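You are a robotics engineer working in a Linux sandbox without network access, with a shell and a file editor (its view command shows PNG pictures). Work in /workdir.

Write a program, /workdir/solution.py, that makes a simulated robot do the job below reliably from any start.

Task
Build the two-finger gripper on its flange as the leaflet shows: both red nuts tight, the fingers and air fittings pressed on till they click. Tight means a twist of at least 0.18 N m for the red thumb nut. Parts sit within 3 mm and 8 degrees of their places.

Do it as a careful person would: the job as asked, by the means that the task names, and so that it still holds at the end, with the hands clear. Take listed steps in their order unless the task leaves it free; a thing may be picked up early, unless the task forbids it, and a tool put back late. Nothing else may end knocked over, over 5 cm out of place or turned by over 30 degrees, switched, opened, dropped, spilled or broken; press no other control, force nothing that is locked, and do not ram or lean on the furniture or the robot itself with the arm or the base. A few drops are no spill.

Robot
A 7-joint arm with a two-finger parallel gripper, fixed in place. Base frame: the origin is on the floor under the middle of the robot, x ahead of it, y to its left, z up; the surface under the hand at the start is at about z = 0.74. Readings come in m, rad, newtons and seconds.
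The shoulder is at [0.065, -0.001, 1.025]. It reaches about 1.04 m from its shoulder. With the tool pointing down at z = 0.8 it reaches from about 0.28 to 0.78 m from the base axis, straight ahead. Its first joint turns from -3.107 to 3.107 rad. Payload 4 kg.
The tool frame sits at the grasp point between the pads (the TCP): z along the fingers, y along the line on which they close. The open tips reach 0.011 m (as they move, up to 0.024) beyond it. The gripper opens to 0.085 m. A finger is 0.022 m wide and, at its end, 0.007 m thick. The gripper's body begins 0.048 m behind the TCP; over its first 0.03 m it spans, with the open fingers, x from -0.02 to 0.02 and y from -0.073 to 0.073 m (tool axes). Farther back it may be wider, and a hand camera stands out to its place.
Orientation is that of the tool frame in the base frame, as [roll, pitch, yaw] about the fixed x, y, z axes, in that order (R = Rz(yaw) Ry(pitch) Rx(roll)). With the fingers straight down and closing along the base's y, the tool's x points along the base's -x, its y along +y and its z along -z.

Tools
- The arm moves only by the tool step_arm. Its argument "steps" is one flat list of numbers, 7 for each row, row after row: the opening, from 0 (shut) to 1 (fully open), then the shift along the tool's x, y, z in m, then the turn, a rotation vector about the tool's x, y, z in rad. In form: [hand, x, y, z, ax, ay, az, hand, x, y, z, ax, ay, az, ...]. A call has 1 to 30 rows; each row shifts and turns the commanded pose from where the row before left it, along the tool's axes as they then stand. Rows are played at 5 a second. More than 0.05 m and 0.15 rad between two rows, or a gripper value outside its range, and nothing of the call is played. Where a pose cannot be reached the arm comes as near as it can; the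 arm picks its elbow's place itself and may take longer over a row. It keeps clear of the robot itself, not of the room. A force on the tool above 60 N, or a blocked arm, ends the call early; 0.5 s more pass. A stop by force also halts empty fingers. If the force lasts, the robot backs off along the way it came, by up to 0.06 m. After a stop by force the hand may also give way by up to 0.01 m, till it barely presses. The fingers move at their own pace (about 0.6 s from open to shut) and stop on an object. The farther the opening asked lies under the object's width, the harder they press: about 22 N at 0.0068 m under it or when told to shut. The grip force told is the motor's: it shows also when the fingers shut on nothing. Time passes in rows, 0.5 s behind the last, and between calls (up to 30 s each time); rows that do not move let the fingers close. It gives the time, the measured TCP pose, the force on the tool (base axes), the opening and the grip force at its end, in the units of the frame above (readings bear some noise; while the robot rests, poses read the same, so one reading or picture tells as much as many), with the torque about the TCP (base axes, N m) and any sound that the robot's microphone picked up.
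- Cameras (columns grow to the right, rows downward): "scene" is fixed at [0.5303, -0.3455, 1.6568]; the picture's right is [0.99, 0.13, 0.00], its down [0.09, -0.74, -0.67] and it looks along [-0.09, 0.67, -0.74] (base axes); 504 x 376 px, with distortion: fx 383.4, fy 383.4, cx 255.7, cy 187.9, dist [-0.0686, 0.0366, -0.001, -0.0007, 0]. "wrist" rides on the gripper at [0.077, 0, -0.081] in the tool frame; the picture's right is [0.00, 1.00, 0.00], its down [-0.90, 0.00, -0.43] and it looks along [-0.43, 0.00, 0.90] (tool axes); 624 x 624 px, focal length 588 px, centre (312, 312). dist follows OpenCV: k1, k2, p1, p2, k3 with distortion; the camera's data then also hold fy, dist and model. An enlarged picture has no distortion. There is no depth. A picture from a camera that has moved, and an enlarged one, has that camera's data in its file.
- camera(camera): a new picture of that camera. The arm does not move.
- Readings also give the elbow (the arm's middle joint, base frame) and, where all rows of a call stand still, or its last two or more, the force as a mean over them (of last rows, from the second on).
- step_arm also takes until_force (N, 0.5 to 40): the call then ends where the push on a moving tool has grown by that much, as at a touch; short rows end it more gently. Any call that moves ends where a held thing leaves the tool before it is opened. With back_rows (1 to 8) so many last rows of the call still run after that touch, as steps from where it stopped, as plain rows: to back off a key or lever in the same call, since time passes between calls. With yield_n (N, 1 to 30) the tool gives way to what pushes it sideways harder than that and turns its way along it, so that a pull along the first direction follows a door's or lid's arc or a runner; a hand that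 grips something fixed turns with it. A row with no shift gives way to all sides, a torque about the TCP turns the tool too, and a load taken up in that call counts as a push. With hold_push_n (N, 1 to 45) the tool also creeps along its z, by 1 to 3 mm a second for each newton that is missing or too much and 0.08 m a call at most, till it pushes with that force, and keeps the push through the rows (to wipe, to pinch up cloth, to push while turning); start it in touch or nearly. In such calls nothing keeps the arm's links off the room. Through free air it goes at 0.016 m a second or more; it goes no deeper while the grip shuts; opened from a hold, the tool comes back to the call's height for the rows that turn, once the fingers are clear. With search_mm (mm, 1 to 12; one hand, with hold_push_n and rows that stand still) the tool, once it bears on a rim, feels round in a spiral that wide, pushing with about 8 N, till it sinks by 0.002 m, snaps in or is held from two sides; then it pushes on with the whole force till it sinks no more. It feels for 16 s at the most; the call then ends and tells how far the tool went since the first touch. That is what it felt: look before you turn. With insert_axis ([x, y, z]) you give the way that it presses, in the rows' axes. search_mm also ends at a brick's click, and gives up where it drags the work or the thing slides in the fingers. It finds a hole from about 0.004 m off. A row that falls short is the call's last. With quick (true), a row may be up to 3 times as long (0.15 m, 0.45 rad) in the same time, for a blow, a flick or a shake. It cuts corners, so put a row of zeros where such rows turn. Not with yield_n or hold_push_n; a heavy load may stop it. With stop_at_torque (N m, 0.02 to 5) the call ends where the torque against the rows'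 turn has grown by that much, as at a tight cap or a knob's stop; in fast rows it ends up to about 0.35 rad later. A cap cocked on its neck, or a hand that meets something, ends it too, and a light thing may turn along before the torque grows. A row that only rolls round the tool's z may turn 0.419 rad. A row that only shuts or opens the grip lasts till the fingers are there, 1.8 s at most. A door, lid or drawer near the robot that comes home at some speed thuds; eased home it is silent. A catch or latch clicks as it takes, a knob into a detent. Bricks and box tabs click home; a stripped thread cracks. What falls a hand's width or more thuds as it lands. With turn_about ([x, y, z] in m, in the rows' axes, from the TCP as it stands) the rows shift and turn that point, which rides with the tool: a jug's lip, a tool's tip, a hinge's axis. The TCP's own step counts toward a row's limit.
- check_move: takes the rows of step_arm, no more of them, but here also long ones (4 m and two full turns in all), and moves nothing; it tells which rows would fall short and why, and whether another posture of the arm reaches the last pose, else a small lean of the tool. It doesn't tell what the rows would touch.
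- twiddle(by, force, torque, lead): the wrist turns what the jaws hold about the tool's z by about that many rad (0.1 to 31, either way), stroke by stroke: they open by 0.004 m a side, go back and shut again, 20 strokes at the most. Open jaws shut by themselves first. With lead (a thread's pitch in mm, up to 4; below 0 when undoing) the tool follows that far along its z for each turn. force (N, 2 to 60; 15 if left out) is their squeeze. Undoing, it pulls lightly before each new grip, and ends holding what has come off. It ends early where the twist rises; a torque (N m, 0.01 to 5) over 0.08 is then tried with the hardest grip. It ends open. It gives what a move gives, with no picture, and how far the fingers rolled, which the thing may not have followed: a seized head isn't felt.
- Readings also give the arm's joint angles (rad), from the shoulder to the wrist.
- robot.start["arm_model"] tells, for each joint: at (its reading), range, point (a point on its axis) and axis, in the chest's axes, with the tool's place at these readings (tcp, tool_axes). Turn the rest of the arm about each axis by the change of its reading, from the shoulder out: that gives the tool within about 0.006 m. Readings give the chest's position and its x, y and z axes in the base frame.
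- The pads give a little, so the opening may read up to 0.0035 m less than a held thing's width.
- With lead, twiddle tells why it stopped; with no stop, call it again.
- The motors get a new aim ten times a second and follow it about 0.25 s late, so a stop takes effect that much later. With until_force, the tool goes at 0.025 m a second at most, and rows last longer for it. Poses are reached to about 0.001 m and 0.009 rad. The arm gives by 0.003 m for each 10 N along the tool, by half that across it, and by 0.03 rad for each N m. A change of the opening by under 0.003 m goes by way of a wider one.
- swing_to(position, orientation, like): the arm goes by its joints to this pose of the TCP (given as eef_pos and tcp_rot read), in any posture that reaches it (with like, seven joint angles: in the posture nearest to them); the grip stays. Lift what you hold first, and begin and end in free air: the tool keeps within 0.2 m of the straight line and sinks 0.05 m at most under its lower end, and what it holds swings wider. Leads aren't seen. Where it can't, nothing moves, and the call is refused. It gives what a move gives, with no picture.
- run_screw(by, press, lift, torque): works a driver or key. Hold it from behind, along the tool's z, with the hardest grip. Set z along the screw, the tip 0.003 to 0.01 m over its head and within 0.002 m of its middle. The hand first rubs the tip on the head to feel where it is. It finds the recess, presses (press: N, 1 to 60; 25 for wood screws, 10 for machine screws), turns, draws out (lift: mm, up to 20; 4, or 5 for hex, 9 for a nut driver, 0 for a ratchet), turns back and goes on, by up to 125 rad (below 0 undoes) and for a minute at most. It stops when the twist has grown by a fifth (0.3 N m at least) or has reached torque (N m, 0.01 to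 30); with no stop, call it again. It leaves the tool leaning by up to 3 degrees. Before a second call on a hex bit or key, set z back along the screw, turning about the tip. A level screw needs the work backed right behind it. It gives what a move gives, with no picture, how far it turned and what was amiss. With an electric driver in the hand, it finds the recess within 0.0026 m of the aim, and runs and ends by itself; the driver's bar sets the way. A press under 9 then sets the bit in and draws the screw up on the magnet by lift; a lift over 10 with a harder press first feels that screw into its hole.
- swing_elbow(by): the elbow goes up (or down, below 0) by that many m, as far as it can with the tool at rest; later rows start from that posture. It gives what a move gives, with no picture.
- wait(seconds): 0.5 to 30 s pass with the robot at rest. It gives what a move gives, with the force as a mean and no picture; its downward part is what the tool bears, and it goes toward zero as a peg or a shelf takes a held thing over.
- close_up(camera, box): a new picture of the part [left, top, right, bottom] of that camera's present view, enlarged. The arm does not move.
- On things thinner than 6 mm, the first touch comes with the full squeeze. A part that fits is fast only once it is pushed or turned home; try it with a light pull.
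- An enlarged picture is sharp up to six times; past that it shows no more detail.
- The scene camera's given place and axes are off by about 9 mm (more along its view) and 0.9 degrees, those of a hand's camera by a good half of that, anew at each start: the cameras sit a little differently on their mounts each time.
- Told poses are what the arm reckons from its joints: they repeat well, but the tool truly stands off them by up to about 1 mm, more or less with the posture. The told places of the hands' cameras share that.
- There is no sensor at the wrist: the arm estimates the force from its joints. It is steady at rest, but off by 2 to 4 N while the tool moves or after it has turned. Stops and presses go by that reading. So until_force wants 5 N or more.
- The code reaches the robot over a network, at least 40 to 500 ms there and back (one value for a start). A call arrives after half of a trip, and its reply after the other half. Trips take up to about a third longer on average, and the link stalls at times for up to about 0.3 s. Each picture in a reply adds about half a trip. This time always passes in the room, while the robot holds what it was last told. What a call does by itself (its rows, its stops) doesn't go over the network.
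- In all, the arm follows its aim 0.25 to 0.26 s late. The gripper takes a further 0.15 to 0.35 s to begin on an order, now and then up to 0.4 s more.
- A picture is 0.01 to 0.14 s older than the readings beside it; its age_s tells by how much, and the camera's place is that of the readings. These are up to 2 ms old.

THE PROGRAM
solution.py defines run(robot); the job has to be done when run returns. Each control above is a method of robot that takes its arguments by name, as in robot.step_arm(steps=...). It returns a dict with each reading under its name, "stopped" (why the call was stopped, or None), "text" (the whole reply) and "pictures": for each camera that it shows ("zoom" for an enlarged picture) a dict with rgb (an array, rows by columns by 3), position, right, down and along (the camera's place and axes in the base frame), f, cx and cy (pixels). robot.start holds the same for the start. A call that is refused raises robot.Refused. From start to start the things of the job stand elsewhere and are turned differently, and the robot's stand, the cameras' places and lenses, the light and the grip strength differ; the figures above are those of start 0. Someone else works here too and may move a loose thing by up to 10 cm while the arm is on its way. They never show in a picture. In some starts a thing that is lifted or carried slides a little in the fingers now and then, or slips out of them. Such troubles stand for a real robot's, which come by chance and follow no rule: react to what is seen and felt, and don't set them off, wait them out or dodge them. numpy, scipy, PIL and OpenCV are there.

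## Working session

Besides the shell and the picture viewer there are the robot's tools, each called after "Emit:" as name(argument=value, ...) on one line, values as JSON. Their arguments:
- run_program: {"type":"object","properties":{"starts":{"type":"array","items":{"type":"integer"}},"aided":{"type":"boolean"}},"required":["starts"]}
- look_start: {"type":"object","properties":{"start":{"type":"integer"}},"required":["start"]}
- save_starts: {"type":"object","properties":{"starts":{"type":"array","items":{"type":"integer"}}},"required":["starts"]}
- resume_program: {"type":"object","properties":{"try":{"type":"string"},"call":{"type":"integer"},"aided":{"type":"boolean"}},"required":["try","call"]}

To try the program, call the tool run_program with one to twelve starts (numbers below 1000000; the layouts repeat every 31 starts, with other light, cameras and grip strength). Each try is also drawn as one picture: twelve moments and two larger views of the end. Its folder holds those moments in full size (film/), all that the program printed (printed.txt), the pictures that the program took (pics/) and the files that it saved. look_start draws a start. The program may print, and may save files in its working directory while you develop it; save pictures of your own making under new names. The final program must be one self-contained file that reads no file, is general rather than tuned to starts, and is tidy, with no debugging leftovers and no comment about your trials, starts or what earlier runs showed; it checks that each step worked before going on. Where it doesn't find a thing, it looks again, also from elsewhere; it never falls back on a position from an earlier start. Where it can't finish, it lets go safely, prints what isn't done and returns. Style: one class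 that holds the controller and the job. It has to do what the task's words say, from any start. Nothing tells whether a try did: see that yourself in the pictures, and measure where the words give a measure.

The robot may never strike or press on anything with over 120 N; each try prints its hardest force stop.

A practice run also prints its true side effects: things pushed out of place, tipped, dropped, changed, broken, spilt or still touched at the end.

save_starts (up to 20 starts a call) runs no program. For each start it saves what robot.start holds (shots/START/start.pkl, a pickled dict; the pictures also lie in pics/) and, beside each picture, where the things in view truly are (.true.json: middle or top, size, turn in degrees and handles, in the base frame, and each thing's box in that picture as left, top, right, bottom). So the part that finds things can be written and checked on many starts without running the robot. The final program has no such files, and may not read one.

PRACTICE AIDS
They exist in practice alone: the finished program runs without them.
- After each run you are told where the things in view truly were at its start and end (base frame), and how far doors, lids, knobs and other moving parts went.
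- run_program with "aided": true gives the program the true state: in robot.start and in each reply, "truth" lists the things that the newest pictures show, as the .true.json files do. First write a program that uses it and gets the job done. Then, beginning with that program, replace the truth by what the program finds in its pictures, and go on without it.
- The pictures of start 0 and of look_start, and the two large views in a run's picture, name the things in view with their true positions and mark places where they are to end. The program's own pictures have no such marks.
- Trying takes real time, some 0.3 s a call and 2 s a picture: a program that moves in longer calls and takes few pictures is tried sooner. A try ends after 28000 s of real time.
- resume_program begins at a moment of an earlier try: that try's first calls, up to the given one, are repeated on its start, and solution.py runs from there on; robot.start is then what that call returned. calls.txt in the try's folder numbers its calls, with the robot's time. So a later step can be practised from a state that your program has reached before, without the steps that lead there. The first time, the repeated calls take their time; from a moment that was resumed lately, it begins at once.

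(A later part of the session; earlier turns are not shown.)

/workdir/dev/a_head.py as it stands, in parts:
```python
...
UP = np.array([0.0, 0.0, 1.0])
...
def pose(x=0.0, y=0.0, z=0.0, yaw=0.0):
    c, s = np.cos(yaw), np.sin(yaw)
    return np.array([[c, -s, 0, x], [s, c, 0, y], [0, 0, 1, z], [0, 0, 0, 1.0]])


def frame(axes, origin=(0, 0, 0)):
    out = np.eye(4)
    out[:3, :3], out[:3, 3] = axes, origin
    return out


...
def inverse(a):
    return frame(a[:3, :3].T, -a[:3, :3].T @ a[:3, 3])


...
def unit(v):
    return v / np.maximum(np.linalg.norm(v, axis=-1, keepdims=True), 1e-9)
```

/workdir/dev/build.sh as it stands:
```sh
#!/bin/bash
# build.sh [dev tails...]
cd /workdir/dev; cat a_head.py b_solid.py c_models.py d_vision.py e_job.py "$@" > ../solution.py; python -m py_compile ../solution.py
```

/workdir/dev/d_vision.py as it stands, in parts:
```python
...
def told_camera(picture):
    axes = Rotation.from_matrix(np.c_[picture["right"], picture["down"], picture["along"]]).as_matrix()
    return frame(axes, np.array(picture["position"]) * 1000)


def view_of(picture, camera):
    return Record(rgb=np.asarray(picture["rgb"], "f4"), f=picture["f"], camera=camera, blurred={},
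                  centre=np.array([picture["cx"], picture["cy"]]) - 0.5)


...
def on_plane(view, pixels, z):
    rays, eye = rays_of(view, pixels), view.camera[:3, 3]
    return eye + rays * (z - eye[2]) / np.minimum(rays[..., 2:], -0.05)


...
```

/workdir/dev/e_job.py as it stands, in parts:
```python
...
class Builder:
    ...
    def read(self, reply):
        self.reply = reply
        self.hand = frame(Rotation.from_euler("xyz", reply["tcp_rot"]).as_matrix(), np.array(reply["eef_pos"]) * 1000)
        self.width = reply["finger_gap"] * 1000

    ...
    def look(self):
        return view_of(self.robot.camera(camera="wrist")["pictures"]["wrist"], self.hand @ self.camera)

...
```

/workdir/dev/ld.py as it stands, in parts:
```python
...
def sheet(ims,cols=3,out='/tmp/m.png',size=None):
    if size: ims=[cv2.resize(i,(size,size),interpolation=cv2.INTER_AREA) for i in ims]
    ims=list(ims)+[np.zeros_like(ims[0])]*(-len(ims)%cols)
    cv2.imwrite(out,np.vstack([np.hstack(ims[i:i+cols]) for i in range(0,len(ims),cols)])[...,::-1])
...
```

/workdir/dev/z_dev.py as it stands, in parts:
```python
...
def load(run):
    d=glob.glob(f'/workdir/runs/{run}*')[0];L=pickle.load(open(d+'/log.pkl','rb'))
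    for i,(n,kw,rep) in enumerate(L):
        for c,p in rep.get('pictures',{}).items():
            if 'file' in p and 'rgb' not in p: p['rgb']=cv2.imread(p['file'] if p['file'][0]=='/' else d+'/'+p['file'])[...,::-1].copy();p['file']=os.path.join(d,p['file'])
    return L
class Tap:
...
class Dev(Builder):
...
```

Emit:
run_program(starts=[0,2,3,4,5,6])

```text
start 0: the program ran to its end; ended at 33 s after 23 calls; force stops 0; side effects: none; picture: runs/015_start0/film.png
truly, at the start (base frame, m): gripper housing middle [0.35, 0.61, 0.749], turned -160.0 degrees; brass pinion middle [0.401, 0.318, 0.746], turned -93.0 degrees; gripper cover middle [0.857, 0.272, 0.744], turned -10.0 degrees; toothed rack middle [0.572, 0.198, 0.755], turned -81.0 degrees; dowel pin middle [0.526, 0.474, 0.75], turned 74.0 degrees; finger tip middle [0.338, 0.337, 0.749], turned -126.0 degrees; toothed rack middle [0.359, 0.443, 0.755], turned -89.0 degrees; dowel pin middle [0.169, 0.438, 0.75], turned -6.0 degrees; finger tip middle [0.581, 0.119, 0.749], turned -127.0 degrees; jaw sensor middle [0.517, 0.581, 0.757], turned -27.0 degrees; snap-on finger middle [0.379, 0.261, 0.764], turned -121.0 degrees; red thumb nut middle [0.425, 0.228, 0.747], turned 40.0 degrees; air fitting middle [0.132, 0.515, 0.754], turned -109.0 degrees; snap-on finger middle [0.593, 0.43, 0.764], turned 171.0 degrees; red thumb nut middle [0.627, 0.242, 0.747], turned -171.0 degrees; air fitting middle [0.454, 0.274, 0.754], turned 84.0 degrees
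truly, at the end (base frame, m): gripper housing middle [0.35, 0.61, 0.749], turned -160.0 degrees; brass pinion middle [0.401, 0.318, 0.746], turned -93.0 degrees; gripper cover middle [0.857, 0.272, 0.744], turned -10.0 degrees; toothed rack middle [0.572, 0.198, 0.755], turned -81.0 degrees; finger tip middle [0.338, 0.337, 0.749], turned -126.0 degrees; toothed rack middle [0.359, 0.443, 0.755], turned -89.0 degrees; finger tip middle [0.581, 0.119, 0.749], turned -127.0 degrees; jaw sensor middle [0.517, 0.581, 0.757], turned -27.0 degrees; snap-on finger middle [0.379, 0.261, 0.764], turned -121.0 degrees; red thumb nut middle [0.425, 0.228, 0.747], turned 40.0 degrees; air fitting middle [0.132, 0.515, 0.754], turned -109.0 degrees; snap-on finger middle [0.593, 0.43, 0.764], turned 171.0 degrees; red thumb nut middle [0.627, 0.242, 0.747], turned -171.0 degrees; air fitting middle [0.454, 0.274, 0.754], turned 84.0 degrees; gripper leaflet middle [0.653, 0.639, 0.873], turned -47.0 degrees
0.9880695 [510.9465837 367.193398 ] -44.00000000000001 (376, 504, 3)
    #2 play 22 {} err [ 0.4 -0.2 -0.3] [ 0.2 -0.1  0.1] F [-2.1, -2.7, -3.2] gap 85.1 j [35 53 13] roll 0 
CAL 0.9384510466088293 [ 75.47748284  -4.16385279 -90.13380469]
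    #6 play 6 {} err [-0.2  0.3  0.2] [-0.1 -0.2 -0. ] F [-1.6, -1.7, -2.1] gap 85.1 j [33 53 10] roll 0 
    #8 play 6 {} err [-0.3 -0.1  0.1] [0.  0.1 0. ] F [-1.0, -1.8, -2.5] gap 85.1 j [29 57  8] roll 0 
    #10 play 7 {} err [ 0.5 -0.3  0.5] [ 0.1 -0.1 -0.1] F [-0.5, -2.8, -1.5] gap 85.1 j [14 42 -5] roll 0 
    #12 play 6 {} err [0.  0.1 0.1] [-0.1  0.   0.3] F [-2.3, -1.1, -3.4] gap 85.1 j [20 41 -5] roll 1 
    #14 play 6 {} err [ 0.2 -0.4  0.2] [-0.1  0.  -0.1] F [-1.6, -2.9, -3.7] gap 85.1 j [28 40 -1] roll 0 
    #16 play 7 {} err [-0.1 -0.3  0.2] [0.1 0.1 0.1] F [-1.1, -1.8, -3.1] gap 85.1 j [36 43 11] roll 0 
    #18 play 7 {} err [-0.5 -0.   0. ] [ 0.  -0.1  0.1] F [-1.4, -3.2, -2.5] gap 85.1 j [36 50 18] roll 0 
    #20 play 7 {} err [ 0.2  0.3 -0.3] [ 0.   0.2 -0.4] F [-1.6, -2.6, -2.1] gap 85.1 j [32 68 10] roll 0 
    #22 play 7 {} err [-0.7 -0.1 -0.8] [ 0.1 -0.2  0.1] F [-0.7, -2.7, -2.9] gap 85.1 j [32 56 13] roll 0

start 2: the program ran to its end; ended at 25 s after 23 calls; force stops 0; side effects: none; picture: runs/015_start2/film.png
truly, at the start (base frame, m): gripper housing middle [0.323, 0.538, 0.749], turned -142.0 degrees; brass pinion middle [0.344, 0.223, 0.746], turned -8.0 degrees; gripper cover middle [0.593, 0.218, 0.744], turned -157.0 degrees; toothed rack middle [0.252, 0.219, 0.755], turned -170.0 degrees; dowel pin middle [0.212, 0.453, 0.75], turned 158.0 degrees; finger tip middle [0.362, 0.165, 0.749], turned -76.0 degrees; toothed rack middle [0.495, 0.398, 0.755], turned 60.0 degrees; dowel pin middle [0.306, 0.245, 0.75], turned 21.0 degrees; finger tip middle [0.551, 0.339, 0.749], turned -112.0 degrees; jaw sensor middle [0.112, 0.523, 0.757], turned -138.0 degrees; snap-on finger middle [0.26, 0.296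, 0.764], turned 21.0 degrees; red thumb nut middle [0.432, 0.173, 0.747], turned -163.0 degrees; air fitting middle [0.179, 0.439, 0.754], turned 14.0 degrees; snap-on finger middle [0.61, 0.104, 0.764], turned 177.0 degrees; red thumb nut middle [0.493, 0.149, 0.747], turned 1.0 degrees; air fitting middle [0.438, 0.445, 0.754], turned 11.0 degrees
truly, at the end (base frame, m): gripper housing middle [0.323, 0.538, 0.749], turned -142.0 degrees; brass pinion middle [0.344, 0.223, 0.746], turned -8.0 degrees; gripper cover middle [0.593, 0.218, 0.744], turned -157.0 degrees; toothed rack middle [0.252, 0.219, 0.755], turned -170.0 degrees; dowel pin middle [0.212, 0.453, 0.75], turned 158.0 degrees; finger tip middle [0.362, 0.165, 0.749], turned -76.0 degrees; toothed rack middle [0.495, 0.398, 0.755], turned 60.0 degrees; dowel pin middle [0.306, 0.245, 0.75], turned 21.0 degrees; finger tip middle [0.551, 0.339, 0.749], turned -112.0 degrees; jaw sensor middle [0.112, 0.523, 0.757], turned -138.0 degrees; snap-on finger middle [0.26, 0.296, 0.764], turned 21.0 degrees; red thumb nut middle [0.432, 0.173, 0.747], turned -163.0 degrees; air fitting middle [0.179, 0.439, 0.754], turned 14.0 degrees; snap-on finger middle [0.61, 0.104, 0.764], turned 177.0 degrees; red thumb nut middle [0.493, 0.149, 0.747], turned 1.0 degrees; air fitting middle [0.438, 0.445, 0.754], turned 11.0 degrees
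0.9908445 [366.9465837 331.193398 ] -44.00000000000001 (376, 504, 3)
    #2 play 20 {} err [ 0.1 -0.6  0.2] [0.1 0.1 0.1] F [3.7, 4.3, 0.4] gap 85.2 j [-32  44 -19] roll 0 
CAL 0.8973923687829927 [ 86.55899309   1.02306808 -90.94083816]
    #6 play 6 {} err [-0.1  0.2 -0.5] [-0.2 -0.   0.1] F [4.5, 3.9, 0.2] gap 85.2 j [-35  45 -25] roll 0 
    #8 play 6 {} err [ 0.5  0.1 -0.6] [ 0.3 -0.1 -0.4] F [4.9, 3.0, -2.5] gap 85.2 j [-38  51 -29] roll 0 
    #10 play 7 {} err [0.5 0.4 0.1] [-0.   0.1  0.1] F [4.0, 1.1, 0.6] gap 85.2 j [-48  42 -25] roll 0 
    #12 play 6 {} err [0.3 0.2 0.6] [-0.3  0.1  0. ] F [5.3, 2.1, -0.3] gap 85.2 j [-37  41  -6] roll 0 
    #14 play 6 {} err [-0.4 -0.4  0.3] [ 0.1 -0.  -0. ] F [3.4, 3.2, -2.1] gap 85.2 j [-21  42  -2] roll 0 
    #16 play 6 {} err [ 0.4 -0.2  0.3] [-0.1 -0.3 -0.1] F [2.0, 4.6, -0.1] gap 85.2 j [-9 40 -4] roll 0 
    #18 play 7 {} err [ 0.5 -0.  -0.5] [ 0.2  0.2 -0.2] F [3.9, 4.3, -0.9] gap 85.2 j [ 1 40  0] roll 0 
    #20 play 7 {} err [0.2 1.6 0.1] [-0.1  0.1  0.1] F [3.9, 2.6, -1.1] gap 85.2 j [-3 47 -3] roll 0 
    #22 play 7 {} err [-1.  -0.4 -0.4] [ 0.1 -0.2  0.3] F [5.1, 4.8, -1.1] gap 85.2 j [-8 42 -8] roll 0

start 3: the program ran to its end; ended at 36 s after 23 calls; force stops 0; side effects: none; picture: runs/015_start3/film.png
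truly, at the start (base frame, m): gripper housing middle [0.385, 0.607, 0.749], turned -164.0 degrees; brass pinion middle [0.368, 0.447, 0.746], turned 50.0 degrees; gripper cover middle [0.643, 0.026, 0.744], turned -60.0 degrees; toothed rack middle [0.531, 0.554, 0.755], turned -116.0 degrees; dowel pin middle [0.421, 0.316, 0.75], turned 160.0 degrees; finger tip middle [0.673, 0.425, 0.749], turned 17.0 degrees; toothed rack middle [0.313, 0.494, 0.755], turned -76.0 degrees; dowel pin middle [0.355, 0.331, 0.75], turned -76.0 degrees; finger tip middle [0.75, 0.193, 0.749], turned -148.0 degrees; jaw sensor middle [0.453, 0.171, 0.757], turned -42.0 degrees; snap-on finger middle [0.551, 0.489, 0.764], turned 43.0 degrees; red thumb nut middle [0.504, 0.227, 0.747], turned -73.0 degrees; air fitting middle [0.364, 0.256, 0.754], turned 128.0 degrees; snap-on finger middle [0.749, 0.049, 0.764], turned -143.0 degrees; red thumb nut middle [0.685, 0.362, 0.747], turned -97.0 degrees; air fitting middle [0.241, 0.548, 0.754], turned 82.0 degrees
truly, at the end (base frame, m): gripper housing middle [0.385, 0.607, 0.749], turned -164.0 degrees; brass pinion middle [0.368, 0.447, 0.746], turned 50.0 degrees; gripper cover middle [0.643, 0.026, 0.744], turned -60.0 degrees; toothed rack middle [0.531, 0.554, 0.755], turned -116.0 degrees; dowel pin middle [0.421, 0.316, 0.75], turned 160.0 degrees; finger tip middle [0.673, 0.425, 0.749], turned 17.0 degrees; toothed rack middle [0.313, 0.494, 0.755], turned -76.0 degrees; dowel pin middle [0.355, 0.331, 0.75], turned -76.0 degrees; finger tip middle [0.75, 0.193, 0.749], turned -148.0 degrees; jaw sensor middle [0.453, 0.171, 0.757], turned -42.0 degrees; snap-on finger middle [0.551, 0.489, 0.764], turned 43.0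 degrees; red thumb nut middle [0.504, 0.227, 0.747], turned -73.0 degrees; air fitting middle [0.364, 0.256, 0.754], turned 128.0 degrees; snap-on finger middle [0.749, 0.049, 0.764], turned -143.0 degrees; red thumb nut middle [0.685, 0.362, 0.747], turned -97.0 degrees; air fitting middle [0.241, 0.548, 0.754], turned 82.0 degrees
0.9667365 [502.9465837 355.193398 ] -44.00000000000001 (376, 504, 3)
    #2 play 24 {} err [0.4 0.2 0.1] [-0.2 -0.2  0.2] F [3.0, 8.2, 1.5] gap 85.2 j [31 51 11] roll 0 
CAL 0.89196914688263 [ 69.31725004  -2.44507843 -79.96092983]
    #6 play 6 {} err [-0.1  0.8  0.3] [-0.  -0.  -0.1] F [1.7, 7.2, 1.5] gap 85.2 j [28 52  8] roll 0 
    #8 play 6 {} err [ 0.3 -0.1  0.4] [-0.1  0.1  0.1] F [2.4, 7.2, 2.3] gap 85.2 j [23 56  5] roll 1 
    #10 play 7 {} err [21.3 22.5  0.7] [ 0.5  0.3 -1.3] F [0.7, 4.7, 3.9] gap 85.2 j [25 44  1] roll 0 stopped in row 6: the arm was blocked (a
    #12 play 6 {} err [ 0.6  0.6 -1.6] [ 0.2  0.1 -0.3] F [2.7, 7.0, 3.7] gap 85.2 j [31 41 -5] roll 0 
    #14 play 6 {} err [-0.1  0.9 -0.4] [-0.3 -0.  -0.1] F [3.1, 7.0, 3.0] gap 85.2 j [38 42 -1] roll 1 
    #16 play 7 {} err [ 0.5  0.6 -0.6] [ 0.1 -0.   0.1] F [2.7, 7.6, 2.3] gap 85.2 j [47 44 15] roll 1 
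    #18 play 7 {} err [ 0.3  0.4 -1.3] [0.3 0.  0.3] F [2.8, 7.6, 1.8] gap 85.2 j [47 53 24] roll 1 
    #20 play 7 {} err [0.9 0.1 0.1] [-0.  -0.1 -0.2] F [3.5, 8.8, 1.3] gap 85.2 j [41 69 14] roll 0 
    #22 play 7 {} err [0.2 0.4 0.2] [-0.1  0.  -0. ] F [2.7, 6.6, 1.8] gap 85.2 j [41 59 17] roll 0

start 4: the program ran to its end; ended at 29 s after 23 calls; force stops 0; side effects: none; picture: runs/015_start4/film.png
truly, at the start (base frame, m): gripper housing middle [0.647, 0.273, 0.749], turned 5.0 degrees; brass pinion middle [0.487, -0.253, 0.746], turned -117.0 degrees; gripper cover middle [0.609, -0.196, 0.744], turned -170.0 degrees; toothed rack middle [0.497, -0.085, 0.755], turned -151.0 degrees; dowel pin middle [0.452, 0.222, 0.75], turned -179.0 degrees; finger tip middle [0.656, -0.372, 0.749], turned -14.0 degrees; toothed rack middle [0.584, 0.401, 0.755], turned -123.0 degrees; dowel pin middle [0.523, 0.15, 0.75], turned 134.0 degrees; finger tip middle [0.663, -0.3, 0.749], turned -120.0 degrees; jaw sensor middle [0.437, -0.074, 0.757], turned 12.0 degrees; snap-on finger middle [0.578, -0.099, 0.764], turned 22.0 degrees; red thumb nut middle [0.495, -0.022, 0.747], turned 108.0 degrees; air fitting middle [0.475, 0.117, 0.754], turned 41.0 degrees; snap-on finger middle [0.675, -0.088, 0.764], turned 85.0 degrees; red thumb nut middle [0.493, 0.065, 0.747], turned 167.0 degrees; air fitting middle [0.773, 0.355, 0.754], turned -93.0 degrees
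truly, at the end (base frame, m): gripper housing middle [0.647, 0.273, 0.749], turned 5.0 degrees; brass pinion middle [0.487, -0.253, 0.746], turned -117.0 degrees; gripper cover middle [0.609, -0.196, 0.744], turned -170.0 degrees; toothed rack middle [0.497, -0.085, 0.755], turned -151.0 degrees; dowel pin middle [0.452, 0.222, 0.75], turned -179.0 degrees; finger tip middle [0.656, -0.372, 0.749], turned -14.0 degrees; toothed rack middle [0.584, 0.401, 0.755], turned -123.0 degrees; dowel pin middle [0.523, 0.15, 0.75], turned 134.0 degrees; finger tip middle [0.663, -0.3, 0.749], turned -120.0 degrees; jaw sensor middle [0.437, -0.074, 0.757], turned 12.0 degrees; snap-on finger middle [0.578, -0.099, 0.764], turned 22.0 degrees; red thumb nut middle [0.495, -0.022, 0.747], turned 108.0 degrees; air fitting middle [0.475, 0.117, 0.754], turned 41.0 degrees; snap-on finger middle [0.675, -0.088, 0.764], turned 85.0 degrees; red thumb nut middle [0.493, 0.065, 0.747], turned 167.0 degrees; air fitting middle [0.773, 0.355, 0.754], turned -93.0 degrees
0.97077554 [613.99390827  59.65100503] -92.00000000000001 (376, 504, 3)
    #2 play 25 {} err [ 0.3  0.  -0.4] [ 0.2  0.2 -0. ] F [1.8, 3.0, -2.4] gap 85.2 j [21 50 10] roll 0 
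CAL 0.8622160717719031 [ 77.90916952  -1.39349503 -74.77821945]
    #6 play 6 {} err [-0.2  0.2 -0.5] [-0.1  0.2 -0.2] F [3.5, 1.1, -1.6] gap 85.2 j [18 54  6] roll 0 
    #8 play 6 {} err [-0.3  0.  -0.6] [ 0.  -0.2  0.3] F [2.4, 1.0, 0.1] gap 85.2 j [14 61  3] roll 0 
    #10 play 7 {} err [-0.2  0.2 -0.3] [-0.2 -0.1  0.2] F [2.6, 2.0, -2.6] gap 85.2 j [14 47  1] roll 0 
    #12 play 6 {} err [-0.2 -0.2  0. ] [-0.1 -0.3  0. ] F [3.3, 1.5, -0.8] gap 85.2 j [19 42  0] roll 0 
    #14 play 6 {} err [-0.7 -0.   0.5] [ 0.3  0.2 -0.2] F [2.4, 1.4, -2.3] gap 85.2 j [26 42  0] roll 0 
    #16 play 6 {} err [-0.2  0.1  0.1] [-0.1  0.2  0. ] F [2.3, 2.3, -0.9] gap 85.2 j [35 42  6] roll 0 
    #18 play 7 {} err [-0.  -0.3  0. ] [ 0.1 -0.3  0.3] F [1.9, 1.3, -0.8] gap 85.2 j [47 45 22] roll 0 
    #20 play 7 {} err [-0.1 -0.2 -0.9] [-0.3  0.  -0.3] F [0.3, 2.1, -2.4] gap 85.2 j [40 58 22] roll 0 
    #22 play 7 {} err [ 0.1 -0.8  1.1] [0.  0.  0.1] F [1.4, 1.0, -1.6] gap 85.2 j [38 53 20] roll 0

start 5: the program ran to its end; ended at 36 s after 23 calls; force stops 0; side effects: none; picture: runs/015_start5/film.png
truly, at the start (base frame, m): gripper housing middle [0.357, 0.636, 0.749], turned 59.0 degrees; brass pinion middle [0.289, 0.257, 0.746], turned 19.0 degrees; gripper cover middle [0.701, 0.218, 0.744], turned 39.0 degrees; toothed rack middle [0.275, 0.479, 0.755], turned 106.0 degrees; dowel pin middle [0.265, 0.57, 0.75], turned 112.0 degrees; finger tip middle [0.349, 0.296, 0.749], turned 30.0 degrees; toothed rack middle [0.456, 0.549, 0.755], turned 12.0 degrees; dowel pin middle [0.187, 0.552, 0.75], turned 134.0 degrees; finger tip middle [0.611, 0.383, 0.749], turned -124.0 degrees; jaw sensor middle [0.47, 0.176, 0.757], turned -144.0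 degrees; snap-on finger middle [0.536, 0.382, 0.764], turned -23.0 degrees; red thumb nut middle [0.645, 0.012, 0.747], turned 118.0 degrees; air fitting middle [0.413, 0.139, 0.754], turned 1.0 degrees; snap-on finger middle [0.392, 0.215, 0.764], turned 85.0 degrees; red thumb nut middle [0.598, 0.143, 0.747], turned -102.0 degrees; air fitting middle [0.529, 0.494, 0.754], turned 133.0 degrees
truly, at the end (base frame, m): gripper housing middle [0.357, 0.636, 0.749], turned 59.0 degrees; brass pinion middle [0.289, 0.257, 0.746], turned 19.0 degrees; gripper cover middle [0.701, 0.218, 0.744], turned 39.0 degrees; toothed rack middle [0.275, 0.479, 0.755], turned 106.0 degrees; finger tip middle [0.349, 0.296, 0.749], turned 30.0 degrees; toothed rack middle [0.456, 0.549, 0.755], turned 12.0 degrees; finger tip middle [0.611, 0.383, 0.749], turned -124.0 degrees; jaw sensor middle [0.47, 0.176, 0.757], turned -144.0 degrees; snap-on finger middle [0.536, 0.382, 0.764], turned -23.0 degrees; red thumb nut middle [0.645, 0.012, 0.747], turned 118.0 degrees; air fitting middle [0.413, 0.139, 0.754], turned 1.0 degrees; snap-on finger middle [0.392, 0.215, 0.764], turned 85.0 degrees; red thumb nut middle [0.598, 0.143, 0.747], turned -102.0 degrees; air fitting middle [0.529, 0.494, 0.754], turned 133.0 degrees; gripper leaflet middle [0.69, 0.548, 0.873], turned -45.0 degrees; green hose plug middle [0.831, -0.042, 0.747], turned 38.0 degrees
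0.96262443 [486.9465837 307.193398 ] -44.00000000000001 (376, 504, 3)
    #2 play 22 {} err [-0.1  0.   0. ] [0.  0.3 0.2] F [-11.2, 0.5, 0.9] gap 85.1 j [34 48 12] roll 0 
CAL 0.9750469836194585 [ 79.46675815  -4.43681557 -79.85453744]
    #6 play 6 {} err [ 0.2  0.2 -0.5] [-0.  -0.4 -0.3] F [-9.8, 0.1, 1.9] gap 85.1 j [31 47  7] roll 0 
    #8 play 6 {} err [ 0.6  0.3 -0.5] [ 0.   0.2 -0.1] F [-9.2, -0.4, 1.7] gap 85.1 j [26 50  6] roll 0 
    #10 play 7 {} err [0.1 0.2 0.7] [ 0.2 -0.1 -0.1] F [-8.2, -0.7, 1.5] gap 85.1 j [ 25  41 -10] roll 0 
    #12 play 6 {} err [ 0.2 -0.4  0.1] [-0.2  0.1  0.1] F [-10.1, -1.5, 1.3] gap 85.1 j [ 30  41 -15] roll 0 
    #14 play 6 {} err [0.6 0.1 0.5] [-0.1 -0.1 -0. ] F [-9.7, 0.1, 2.4] gap 85.1 j [ 45  41 -13] roll 0 
    #16 play 7 {} err [0.4 0.2 0.2] [0.  0.  0.1] F [-9.2, -0.2, 2.9] gap 85.1 j [59 42 14] roll 0 
    #18 play 7 {} err [-0.1  0.7 -0.4] [-0.2  0.1  0.3] F [-10.9, 0.5, 0.4] gap 85.1 j [54 52 27] roll 0 
    #20 play 7 {} err [ 0.3 -0.3  0.1] [ 0.1 -0.3 -0.4] F [-8.3, -0.1, 2.6] gap 85.1 j [48 65 19] roll 0 
    #22 play 7 {} err [-0.2 -0.5  0.9] [0.3 0.1 0.1] F [-11.6, 0.2, 2.7] gap 85.1 j [49 56 22] roll 0

start 6: the program ran to its end; ended at 26 s after 23 calls; force stops 0; side effects: none; picture: runs/015_start6/film.png
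truly, at the start (base frame, m): gripper housing middle [0.257, 0.582, 0.749], turned -156.0 degrees; brass pinion middle [0.362, 0.184, 0.746], turned 121.0 degrees; gripper cover middle [0.603, 0.178, 0.744], turned 117.0 degrees; toothed rack middle [0.18, 0.644, 0.755], turned 36.0 degrees; dowel pin middle [0.356, 0.546, 0.75], turned -82.0 degrees; finger tip middle [0.473, 0.352, 0.749], turned 176.0 degrees; toothed rack middle [0.073, 0.39, 0.755], turned -11.0 degrees; dowel pin middle [0.083, 0.587, 0.75], turned -107.0 degrees; finger tip middle [0.534, 0.298, 0.749], turned 140.0 degrees; jaw sensor middle [0.43, 0.224, 0.757], turned -9.0 degrees; snap-on finger middle [0.316, 0.263, 0.764], turned 56.0 degrees; red thumb nut middle [0.492, 0.258, 0.747], turned -5.0 degrees; air fitting middle [0.006, 0.474, 0.754], turned 113.0 degrees; snap-on finger middle [0.446, 0.168, 0.764], turned 140.0 degrees; red thumb nut middle [0.217, 0.298, 0.747], turned -16.0 degrees; air fitting middle [0.224, 0.416, 0.754], turned 123.0 degrees
truly, at the end (base frame, m): gripper housing middle [0.257, 0.582, 0.749], turned -156.0 degrees; brass pinion middle [0.362, 0.184, 0.746], turned 121.0 degrees; gripper cover middle [0.603, 0.178, 0.744], turned 117.0 degrees; toothed rack middle [0.18, 0.644, 0.755], turned 36.0 degrees; dowel pin middle [0.356, 0.546, 0.75], turned -82.0 degrees; finger tip middle [0.473, 0.352, 0.749], turned 176.0 degrees; toothed rack middle [0.073, 0.39, 0.755], turned -11.0 degrees; dowel pin middle [0.083, 0.587, 0.75], turned -107.0 degrees; finger tip middle [0.534, 0.298, 0.749], turned 140.0 degrees; jaw sensor middle [0.43, 0.224, 0.757], turned -9.0 degrees; snap-on finger middle [0.316, 0.263, 0.764], turned 56.0 degrees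; red thumb nut middle [0.492, 0.258, 0.747], turned -5.0 degrees; air fitting middle [0.006, 0.474, 0.754], turned 113.0 degrees; snap-on finger middle [0.446, 0.168, 0.764], turned 140.0 degrees; red thumb nut middle [0.217, 0.298, 0.747], turned -16.0 degrees; air fitting middle [0.224, 0.416, 0.754], turned 123.0 degrees
0.95456547 [358.4278761  363.66044443] -40.000000000000014 (376, 504, 3)
    #2 play 20 {} err [ 0.1 -0.2 -0.1] [ 0.  -0.  -0.2] F [-2.4, 1.1, 0.3] gap 85.3 j [21 43  0] roll 0 
CAL 0.8624610507637144 [ 77.86589727   2.9999726  -87.31752366]
    #6 play 6 {} err [-0.2 -0.4  0.3] [-0.1 -0.1  0.1] F [-2.2, 1.1, -0.7] gap 85.3 j [17 44 -2] roll 0 
    #8 play 6 {} err [-0.4  0.4  0.5] [-0.2 -0.  -0.1] F [-0.9, -0.6, 1.0] gap 85.3 j [10 48 -4] roll 0 
    #10 play 7 {} err [ 0.3 -0.6 -1.3] [0.4 0.3 0.2] F [-2.0, 1.7, -0.1] gap 85.3 j [  0  40 -14] roll 0 
    #12 play 6 {} err [-0.2 -0.7 -0.1] [-0.1 -0.1  0.1] F [-1.8, 1.7, 0.0] gap 85.3 j [  6  41 -19] roll 0 
    #14 play 6 {} err [-0.1 -0.5  1.1] [-0.2  0.  -0.3] F [-1.9, 1.5, -0.8] gap 85.3 j [ 17  43 -23] roll -1 
    #16 play 6 {} err [0.2 0.1 0.4] [-0.1 -0.1  0.2] F [-2.8, 0.0, -0.2] gap 85.3 j [ 32  41 -15] roll 0 
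    #18 play 7 {} err [ 0.1  0.2 -0.5] [ 0.1 -0.2  0.1] F [-2.4, -0.1, 0.6] gap 85.3 j [50 41 12] roll 0 
    #20 play 7 {} err [-0.2  0.6 -0.6] [-0.2  0.3 -0.2] F [-2.6, 0.2, 0.7] gap 85.3 j [40 52 17] roll 0 
    #22 play 7 {} err [-0.4 -0.6  0.4] [ 0.2 -0.1  0. ] F [-2.5, 0.6, 0.5] gap 85.3 j [39 45 12] roll 0
```

```bash
cd /workdir; ls -la --time-style=full-iso runs/015*/log.pkl runs/015*/p001.png
```

```text
-rw-r--r-- 1 agent agent 1761701 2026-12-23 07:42:49.815376382 +0000 runs/015_start0/log.pkl
-rw-r--r-- 1 agent agent  340702 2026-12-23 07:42:12.710031691 +0000 runs/015_start0/p001.png
-rw-r--r-- 1 agent agent 1761495 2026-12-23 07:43:08.717779549 +0000 runs/015_start2/log.pkl
-rw-r--r-- 1 agent agent  299555 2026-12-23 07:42:44.173953775 +0000 runs/015_start2/p001.png
-rw-r--r-- 1 agent agent 1762314 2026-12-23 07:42:52.938687596 +0000 runs/015_start3/log.pkl
-rw-r--r-- 1 agent agent  339688 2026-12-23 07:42:14.407271590 +0000 runs/015_start3/p001.png
-rw-r--r-- 1 agent agent 1761801 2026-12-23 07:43:12.851668889 +0000 runs/015_start4/log.pkl
-rw-r--r-- 1 agent agent  283698 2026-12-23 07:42:45.897953857 +0000 runs/015_start4/p001.png
-rw-r--r-- 1 agent agent 1761666 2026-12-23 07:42:50.598518479 +0000 runs/015_start5/log.pkl
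-rw-r--r-- 1 agent agent  265482 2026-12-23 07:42:12.729952271 +0000 runs/015_start5/p001.png
-rw-r--r-- 1 agent agent 1761495 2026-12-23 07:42:44.782868623 +0000 runs/015_start6/log.pkl
-rw-r--r-- 1 agent agent  327307 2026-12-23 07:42:12.341952253 +0000 runs/015_start6/p001.png
```

```bash
cd /workdir; python - <<'E'
exec(open('/workdir/dev/ld.py').read())
L=load('015_start3')
for i in (8,10,12): print(i,L[i][2]['text'],'\n')
print(np.reshape(L[10][1]['steps'],(-1,7)).round(3))
print(L[0][2].keys(), L[0][2]['arm_model'])
sheet([L[i][2]['pictures']['wrist']['rgb'] for i in (9,11,13)])
E
cat runs/015_start3/calls.txt | head -14
```

```text
8 t: 14.3
eef_pos: [0.328, 0.6146, 1.0386]
tcp_rot: [-3.14, -0.434, 1.09]
ft_force: [2.4, 7.2, 2.3]
mean force: [1.5, 6.77, 2.24]
ft_torque: [-0.89, 0.55, -0.37]
finger_gap: 0.0852
finger_force: 0.0
joint angles: [1.389, 0.595, 0.405, 1.18, -0.267, 0.976, 0.094]
elbow: [0.109, 0.233, 1.3721]
joints allow a turn about the tool's z of: [3.491, -3.491]
chest position: [0.0, 0.0001, 1.0247]
chest axes: [[1.0, 0.0, 0.0], [0.0, 1.0, 0.0], [0.0, 0.0, 1.0]] 

10 t: 17.1
eef_pos: [0.2265, 0.5072, 1.0389]
tcp_rot: [-3.133, -0.443, 1.156]
ft_force: [0.7, 4.7, 3.9]
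ft_torque: [-0.62, 0.25, -0.42]
finger_gap: 0.0852
finger_force: 0.1
joint angles: [1.616, 0.267, 0.438, 1.691, -0.136, 0.766, 0.017]
elbow: [0.061, 0.114, 1.43]
joints allow a turn about the tool's z of: [1.222, -3.316]
the forearm leant on something, up to 34 N
chest position: [0.0, -0.0, 1.0247]
chest axes: [[1.0, 0.0, 0.0], [0.0, 1.0, 0.0], [0.0, 0.0, 1.0]]
stops so far: 1
stopped in row 6: the arm was blocked (arm near the robot's body); the commanded pose is now the measured one 

12 t: 20.0
eef_pos: [0.3131, 0.3767, 1.0366]
tcp_rot: [-3.137, -0.438, 0.883]
ft_force: [2.7, 7.0, 3.7]
mean force: [2.36, 6.57, 2.87]
ft_torque: [-0.92, 0.5, -0.4]
finger_gap: 0.0852
finger_force: 0.2
joint angles: [1.503, 0.08, 0.539, 1.916, -0.012, 0.719, -0.082]
elbow: [0.0689, 0.0367, 1.4439]
joints allow a turn about the tool's z of: [2.967, -3.142]
chest position: [0.0, 0.0001, 1.0247]
chest axes: [[1.0, 0.0, 0.0], [0.0, 1.0, 0.0], [0.0, 0.0, 1.0]]
stops so far: 1 

[[ 1.   -0.03 -0.01 -0.01  0.01 -0.   -0.01]
 [ 1.   -0.03 -0.01 -0.01  0.01  0.   -0.01]
 [ 1.   -0.03 -0.01 -0.01  0.01  0.   -0.02]
 [ 1.   -0.03 -0.01 -0.01  0.01  0.   -0.02]
 [ 1.   -0.03 -0.01 -0.01  0.01  0.   -0.02]
 [ 1.    0.    0.    0.   -0.    0.   -0.  ]
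 [ 1.    0.    0.    0.    0.    0.    0.  ]]
dict_keys(['stopped', 'text', 't', 'eef_pos', 'tcp_rot', 'ft_force', 'ft_torque', 'finger_gap', 'finger_force', 'joint angles', 'elbow', 'chest position', 'chest axes', 'pictures', 'arm_model', 'dev']) {'at': [1.61234, 0.1576, -0.01134, 1.60117, 0.00192, 1.38143, 1.51756], 'range': [[-3.05433, 3.05433], [-2.19911, 2.19911], [-3.05433, 3.05433], [0.03491, 2.53073], [-3.05433, 3.05433], [-2.04204, 2.04204], [-3.05433, 3.05433]], 'point': [[0.06, 0.0, -0.1284], [0.0654, 0.0002, 0.0], [0.0704, 0.0335, 0.2078], [0.0626, 0.0662, 0.4156], [0.0454, 0.2703, 0.3766], [0.0397, 0.3742, 0.3568], [0.0395, 0.3744, 0.1893]], 'axis': [[0.0, 0.0, 1.0], [-0.9991, -0.0416, 0.0], [0.0065, -0.1569, -0.9876], [-0.9986, -0.0528, 0.0018], [0.0522, -0.981, 0.187], [-0.9986, -0.0532, -0.0002], [-0.0001, -0.0012, 1.0]], 'slides': [False, False, False, False, False, False, False], 'tcp': [0.0395, 0.3746, 0.0473], 'tool_axes': [[-1.0, 0.0, -0.0001], [0.0, 1.0, 0.0012], [0.0001, 0.0012, -1.0]]}
1 0.7 s close_up
2 7.0 s step_arm
3 7.5 s camera
4 8.2 s close_up
5 8.9 s close_up
6 11.4 s step_arm
7 11.9 s camera
8 14.3 s step_arm
9 14.8 s camera
10 17.1 s step_arm
11 17.6 s camera
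12 20.0 s step_arm
13 20.4 s camera
14 22.8 s step_arm
```

View /workdir/runs/015_start3/film.png

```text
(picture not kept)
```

```bash
cd /workdir; python - <<'E'
from PIL import Image
import numpy as np
ims=[]
for s in (0,5,8,10,11,15,3,12,6):
    a=np.asarray(Image.open(f'shots/{s}/pics/000_scene.png').convert('RGB'))/255.
    ims.append(Image.fromarray((a**0.55*255).astype('u1')).resize((630,470),Image.LANCZOS))
W=Image.new('RGB',(1890,1410))
for i,im in enumerate(ims): W.paste(im,(i%3*630,i//3*470))
W.save('/tmp/m.png')
E
```

```text
(no output)
```

View /tmp/m.png

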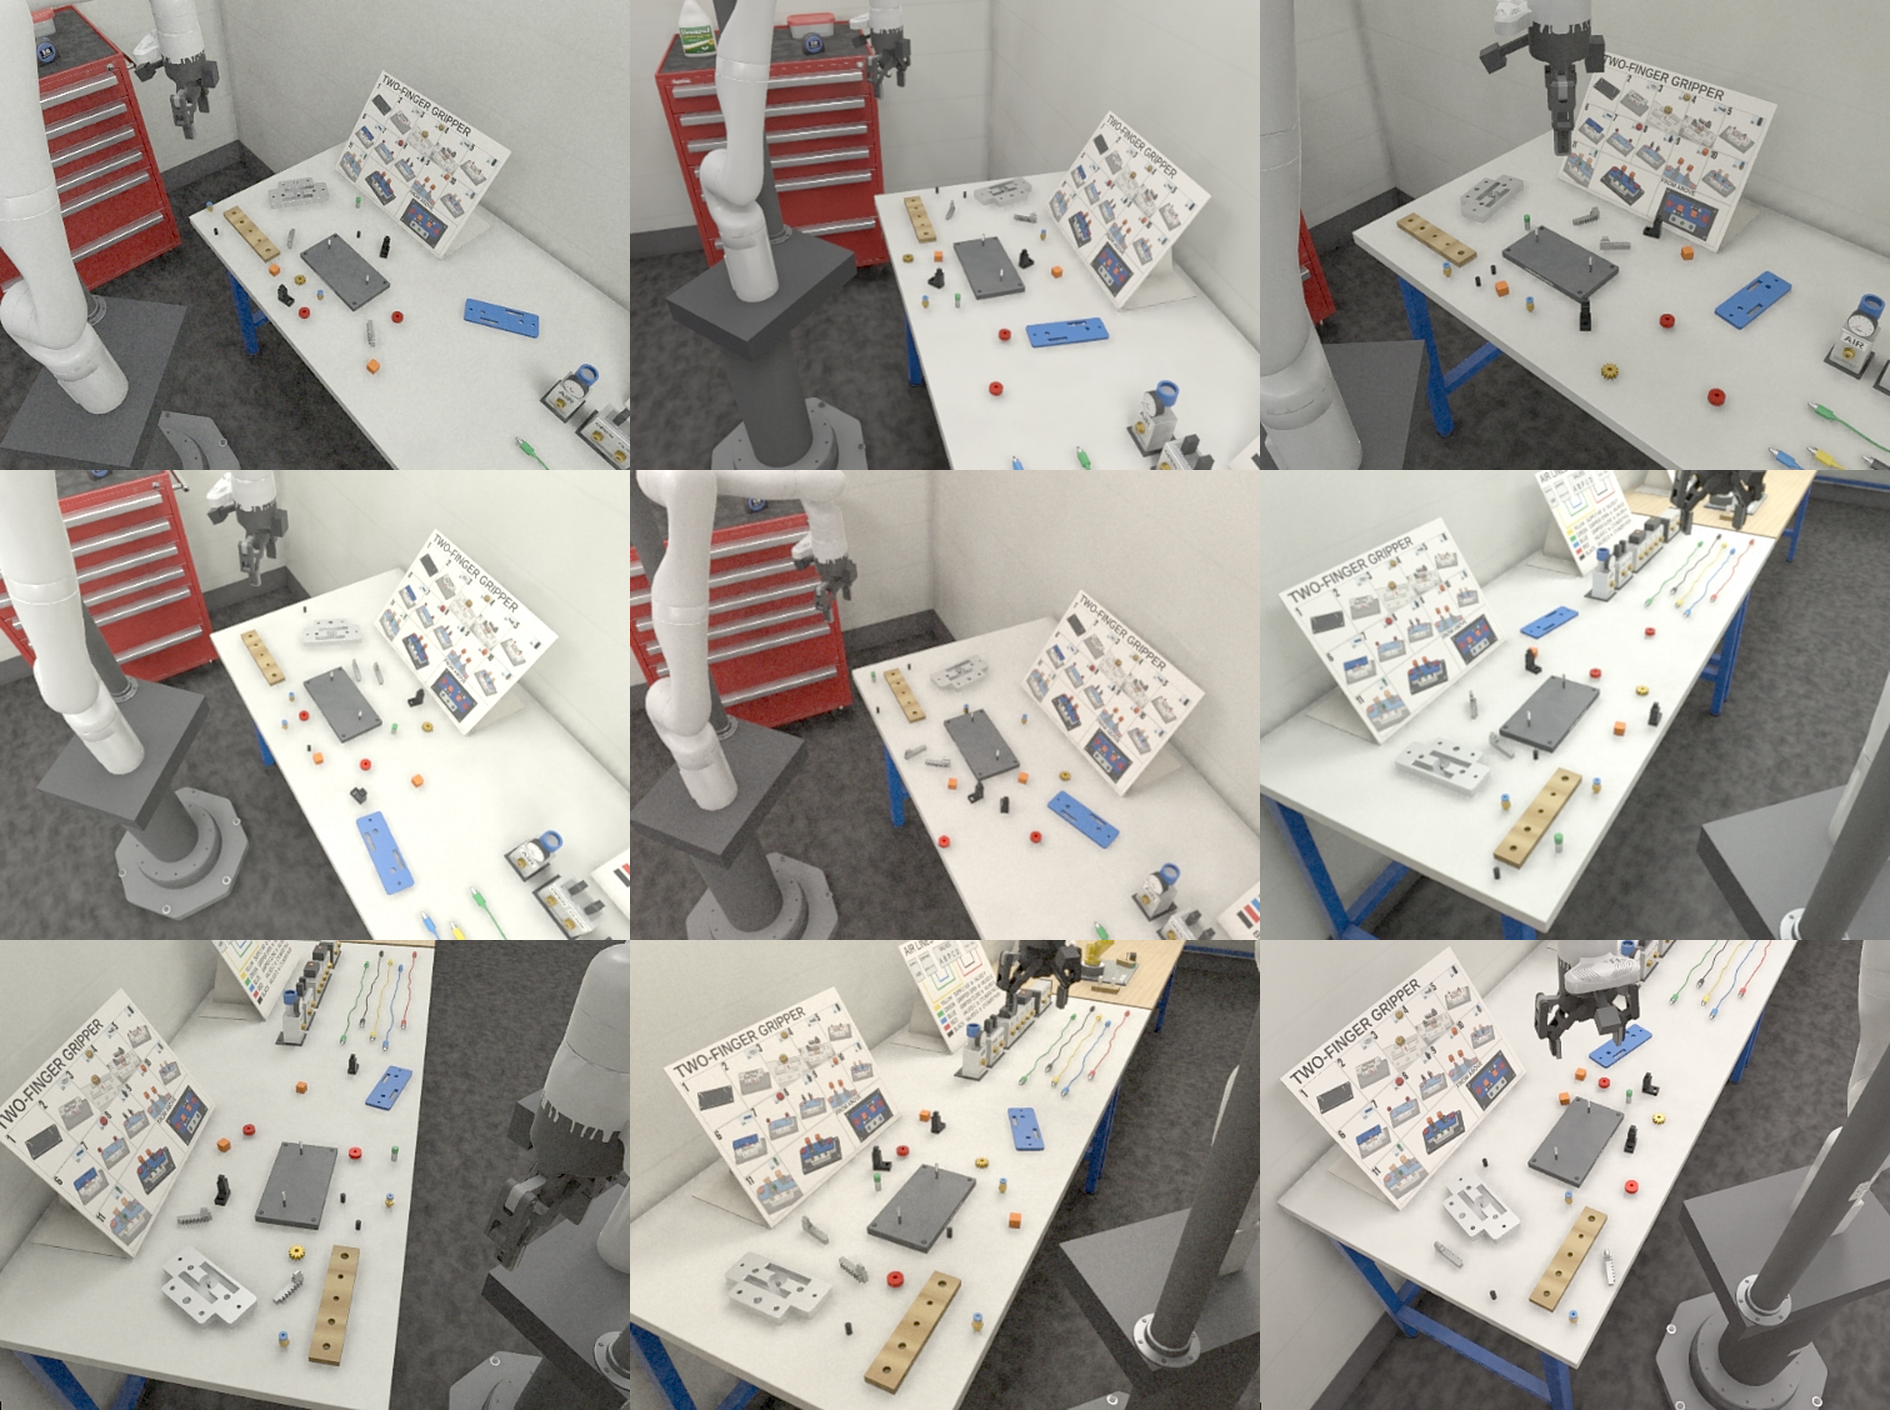

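```bash
cd /workdir/dev; cat > z_exp4.py <<'E'
def run(robot):
    robot=Tap(robot);b=Dev(robot)
    try:
        for eye,target in [((330,-480,1300),(0,100,1400)),((100,-560,1450),(0,100,1450)),((520,-250,1350),(-50,150,1450))]:
            eye=np.array(eye,float);z=unit(np.array(target)-eye);x=unit(np.cross(z,UP));cam=frame(np.c_[x,np.cross(z,x),z],eye)
            for flip in (0,np.pi):
                hand=cam@pose(yaw=flip)@inverse(b.camera)
                try:
                    b.read(robot.swing_to(position=list(hand[:3,3]/1000),orientation=list(Rotation.from_matrix(hand[:3,:3]).as_euler('xyz'))))
                    b.look();print('ok',flip,b.reply['elbow'],b.reply['stopped']);break
                except robot.Refused as e: print(str(e)[:200])
    finally:
        pickle.dump(robot.log,open('log.pkl','wb'))
E
./build.sh z_dev.py z_exp4.py; cd ..; python - <<'E'
exec(open('/workdir/dev/ld.py').read())
for s,px in ((12,(430,320)),(6,(404,284)),(10,(95,178))):
    p=pickle.load(open(f'shots/{s}/start.pkl','rb'))['pictures']['scene'];v=view_of(p,told_camera(p))
    print([on_plane(v,px,z) for z in (700,740,780)])
E
```

```text
[array([-11.12, 128.25, 700.  ]), array([-33.09, 156.1 , 740.  ]), array([-55.07, 183.96, 780.  ])]
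[array([-33.54, 132.13, 700.  ]), array([-45.76, 151.33, 740.  ]), array([-57.98, 170.53, 780.  ])]
[array([-74.12, 169.63, 700.  ]), array([-42.74, 147.18, 740.  ]), array([-11.36, 124.73, 780.  ])]
```

Emit:
run_program(starts=[3])

```text
start 3: the program ran to its end; ended at 3 s after 6 calls; force stops 0; side effects: none; picture: runs/016_start3/film.png
truly, at the start (base frame, m): gripper housing middle [0.385, 0.607, 0.749], turned -164.0 degrees; brass pinion middle [0.368, 0.447, 0.746], turned 50.0 degrees; gripper cover middle [0.643, 0.026, 0.744], turned -60.0 degrees; toothed rack middle [0.531, 0.554, 0.755], turned -116.0 degrees; dowel pin middle [0.421, 0.316, 0.75], turned 160.0 degrees; finger tip middle [0.673, 0.425, 0.749], turned 17.0 degrees; toothed rack middle [0.313, 0.494, 0.755], turned -76.0 degrees; dowel pin middle [0.355, 0.331, 0.75], turned -76.0 degrees; finger tip middle [0.75, 0.193, 0.749], turned -148.0 degrees; jaw sensor middle [0.453, 0.171, 0.757], turned -42.0 degrees; snap-on finger middle [0.551, 0.489, 0.764], turned 43.0 degrees; red thumb nut middle [0.504, 0.227, 0.747], turned -73.0 degrees; air fitting middle [0.364, 0.256, 0.754], turned 128.0 degrees; snap-on finger middle [0.749, 0.049, 0.764], turned -143.0 degrees; red thumb nut middle [0.685, 0.362, 0.747], turned -97.0 degrees; air fitting middle [0.241, 0.548, 0.754], turned 82.0 degrees
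truly, at the end (base frame, m): gripper housing middle [0.385, 0.607, 0.749], turned -164.0 degrees; brass pinion middle [0.368, 0.447, 0.746], turned 50.0 degrees; gripper cover middle [0.643, 0.026, 0.744], turned -60.0 degrees; toothed rack middle [0.531, 0.554, 0.755], turned -116.0 degrees; dowel pin middle [0.421, 0.316, 0.75], turned 160.0 degrees; finger tip middle [0.673, 0.425, 0.749], turned 17.0 degrees; toothed rack middle [0.313, 0.494, 0.755], turned -76.0 degrees; dowel pin middle [0.355, 0.331, 0.75], turned -76.0 degrees; finger tip middle [0.75, 0.193, 0.749], turned -148.0 degrees; jaw sensor middle [0.453, 0.171, 0.757], turned -42.0 degrees; snap-on finger middle [0.551, 0.489, 0.764], turned 43.0 degrees; red thumb nut middle [0.504, 0.227, 0.747], turned -73.0 degrees; air fitting middle [0.364, 0.256, 0.754], turned 128.0 degrees; snap-on finger middle [0.749, 0.049, 0.764], turned -143.0 degrees; red thumb nut middle [0.685, 0.362, 0.747], turned -97.0 degrees; air fitting middle [0.241, 0.548, 0.754], turned 82.0 degrees
it found no way there; nothing moved
it found no way there; nothing moved
it found no way there; nothing moved
it found no way there; nothing moved
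it found no way there; nothing moved
it found no way there; nothing moved
```

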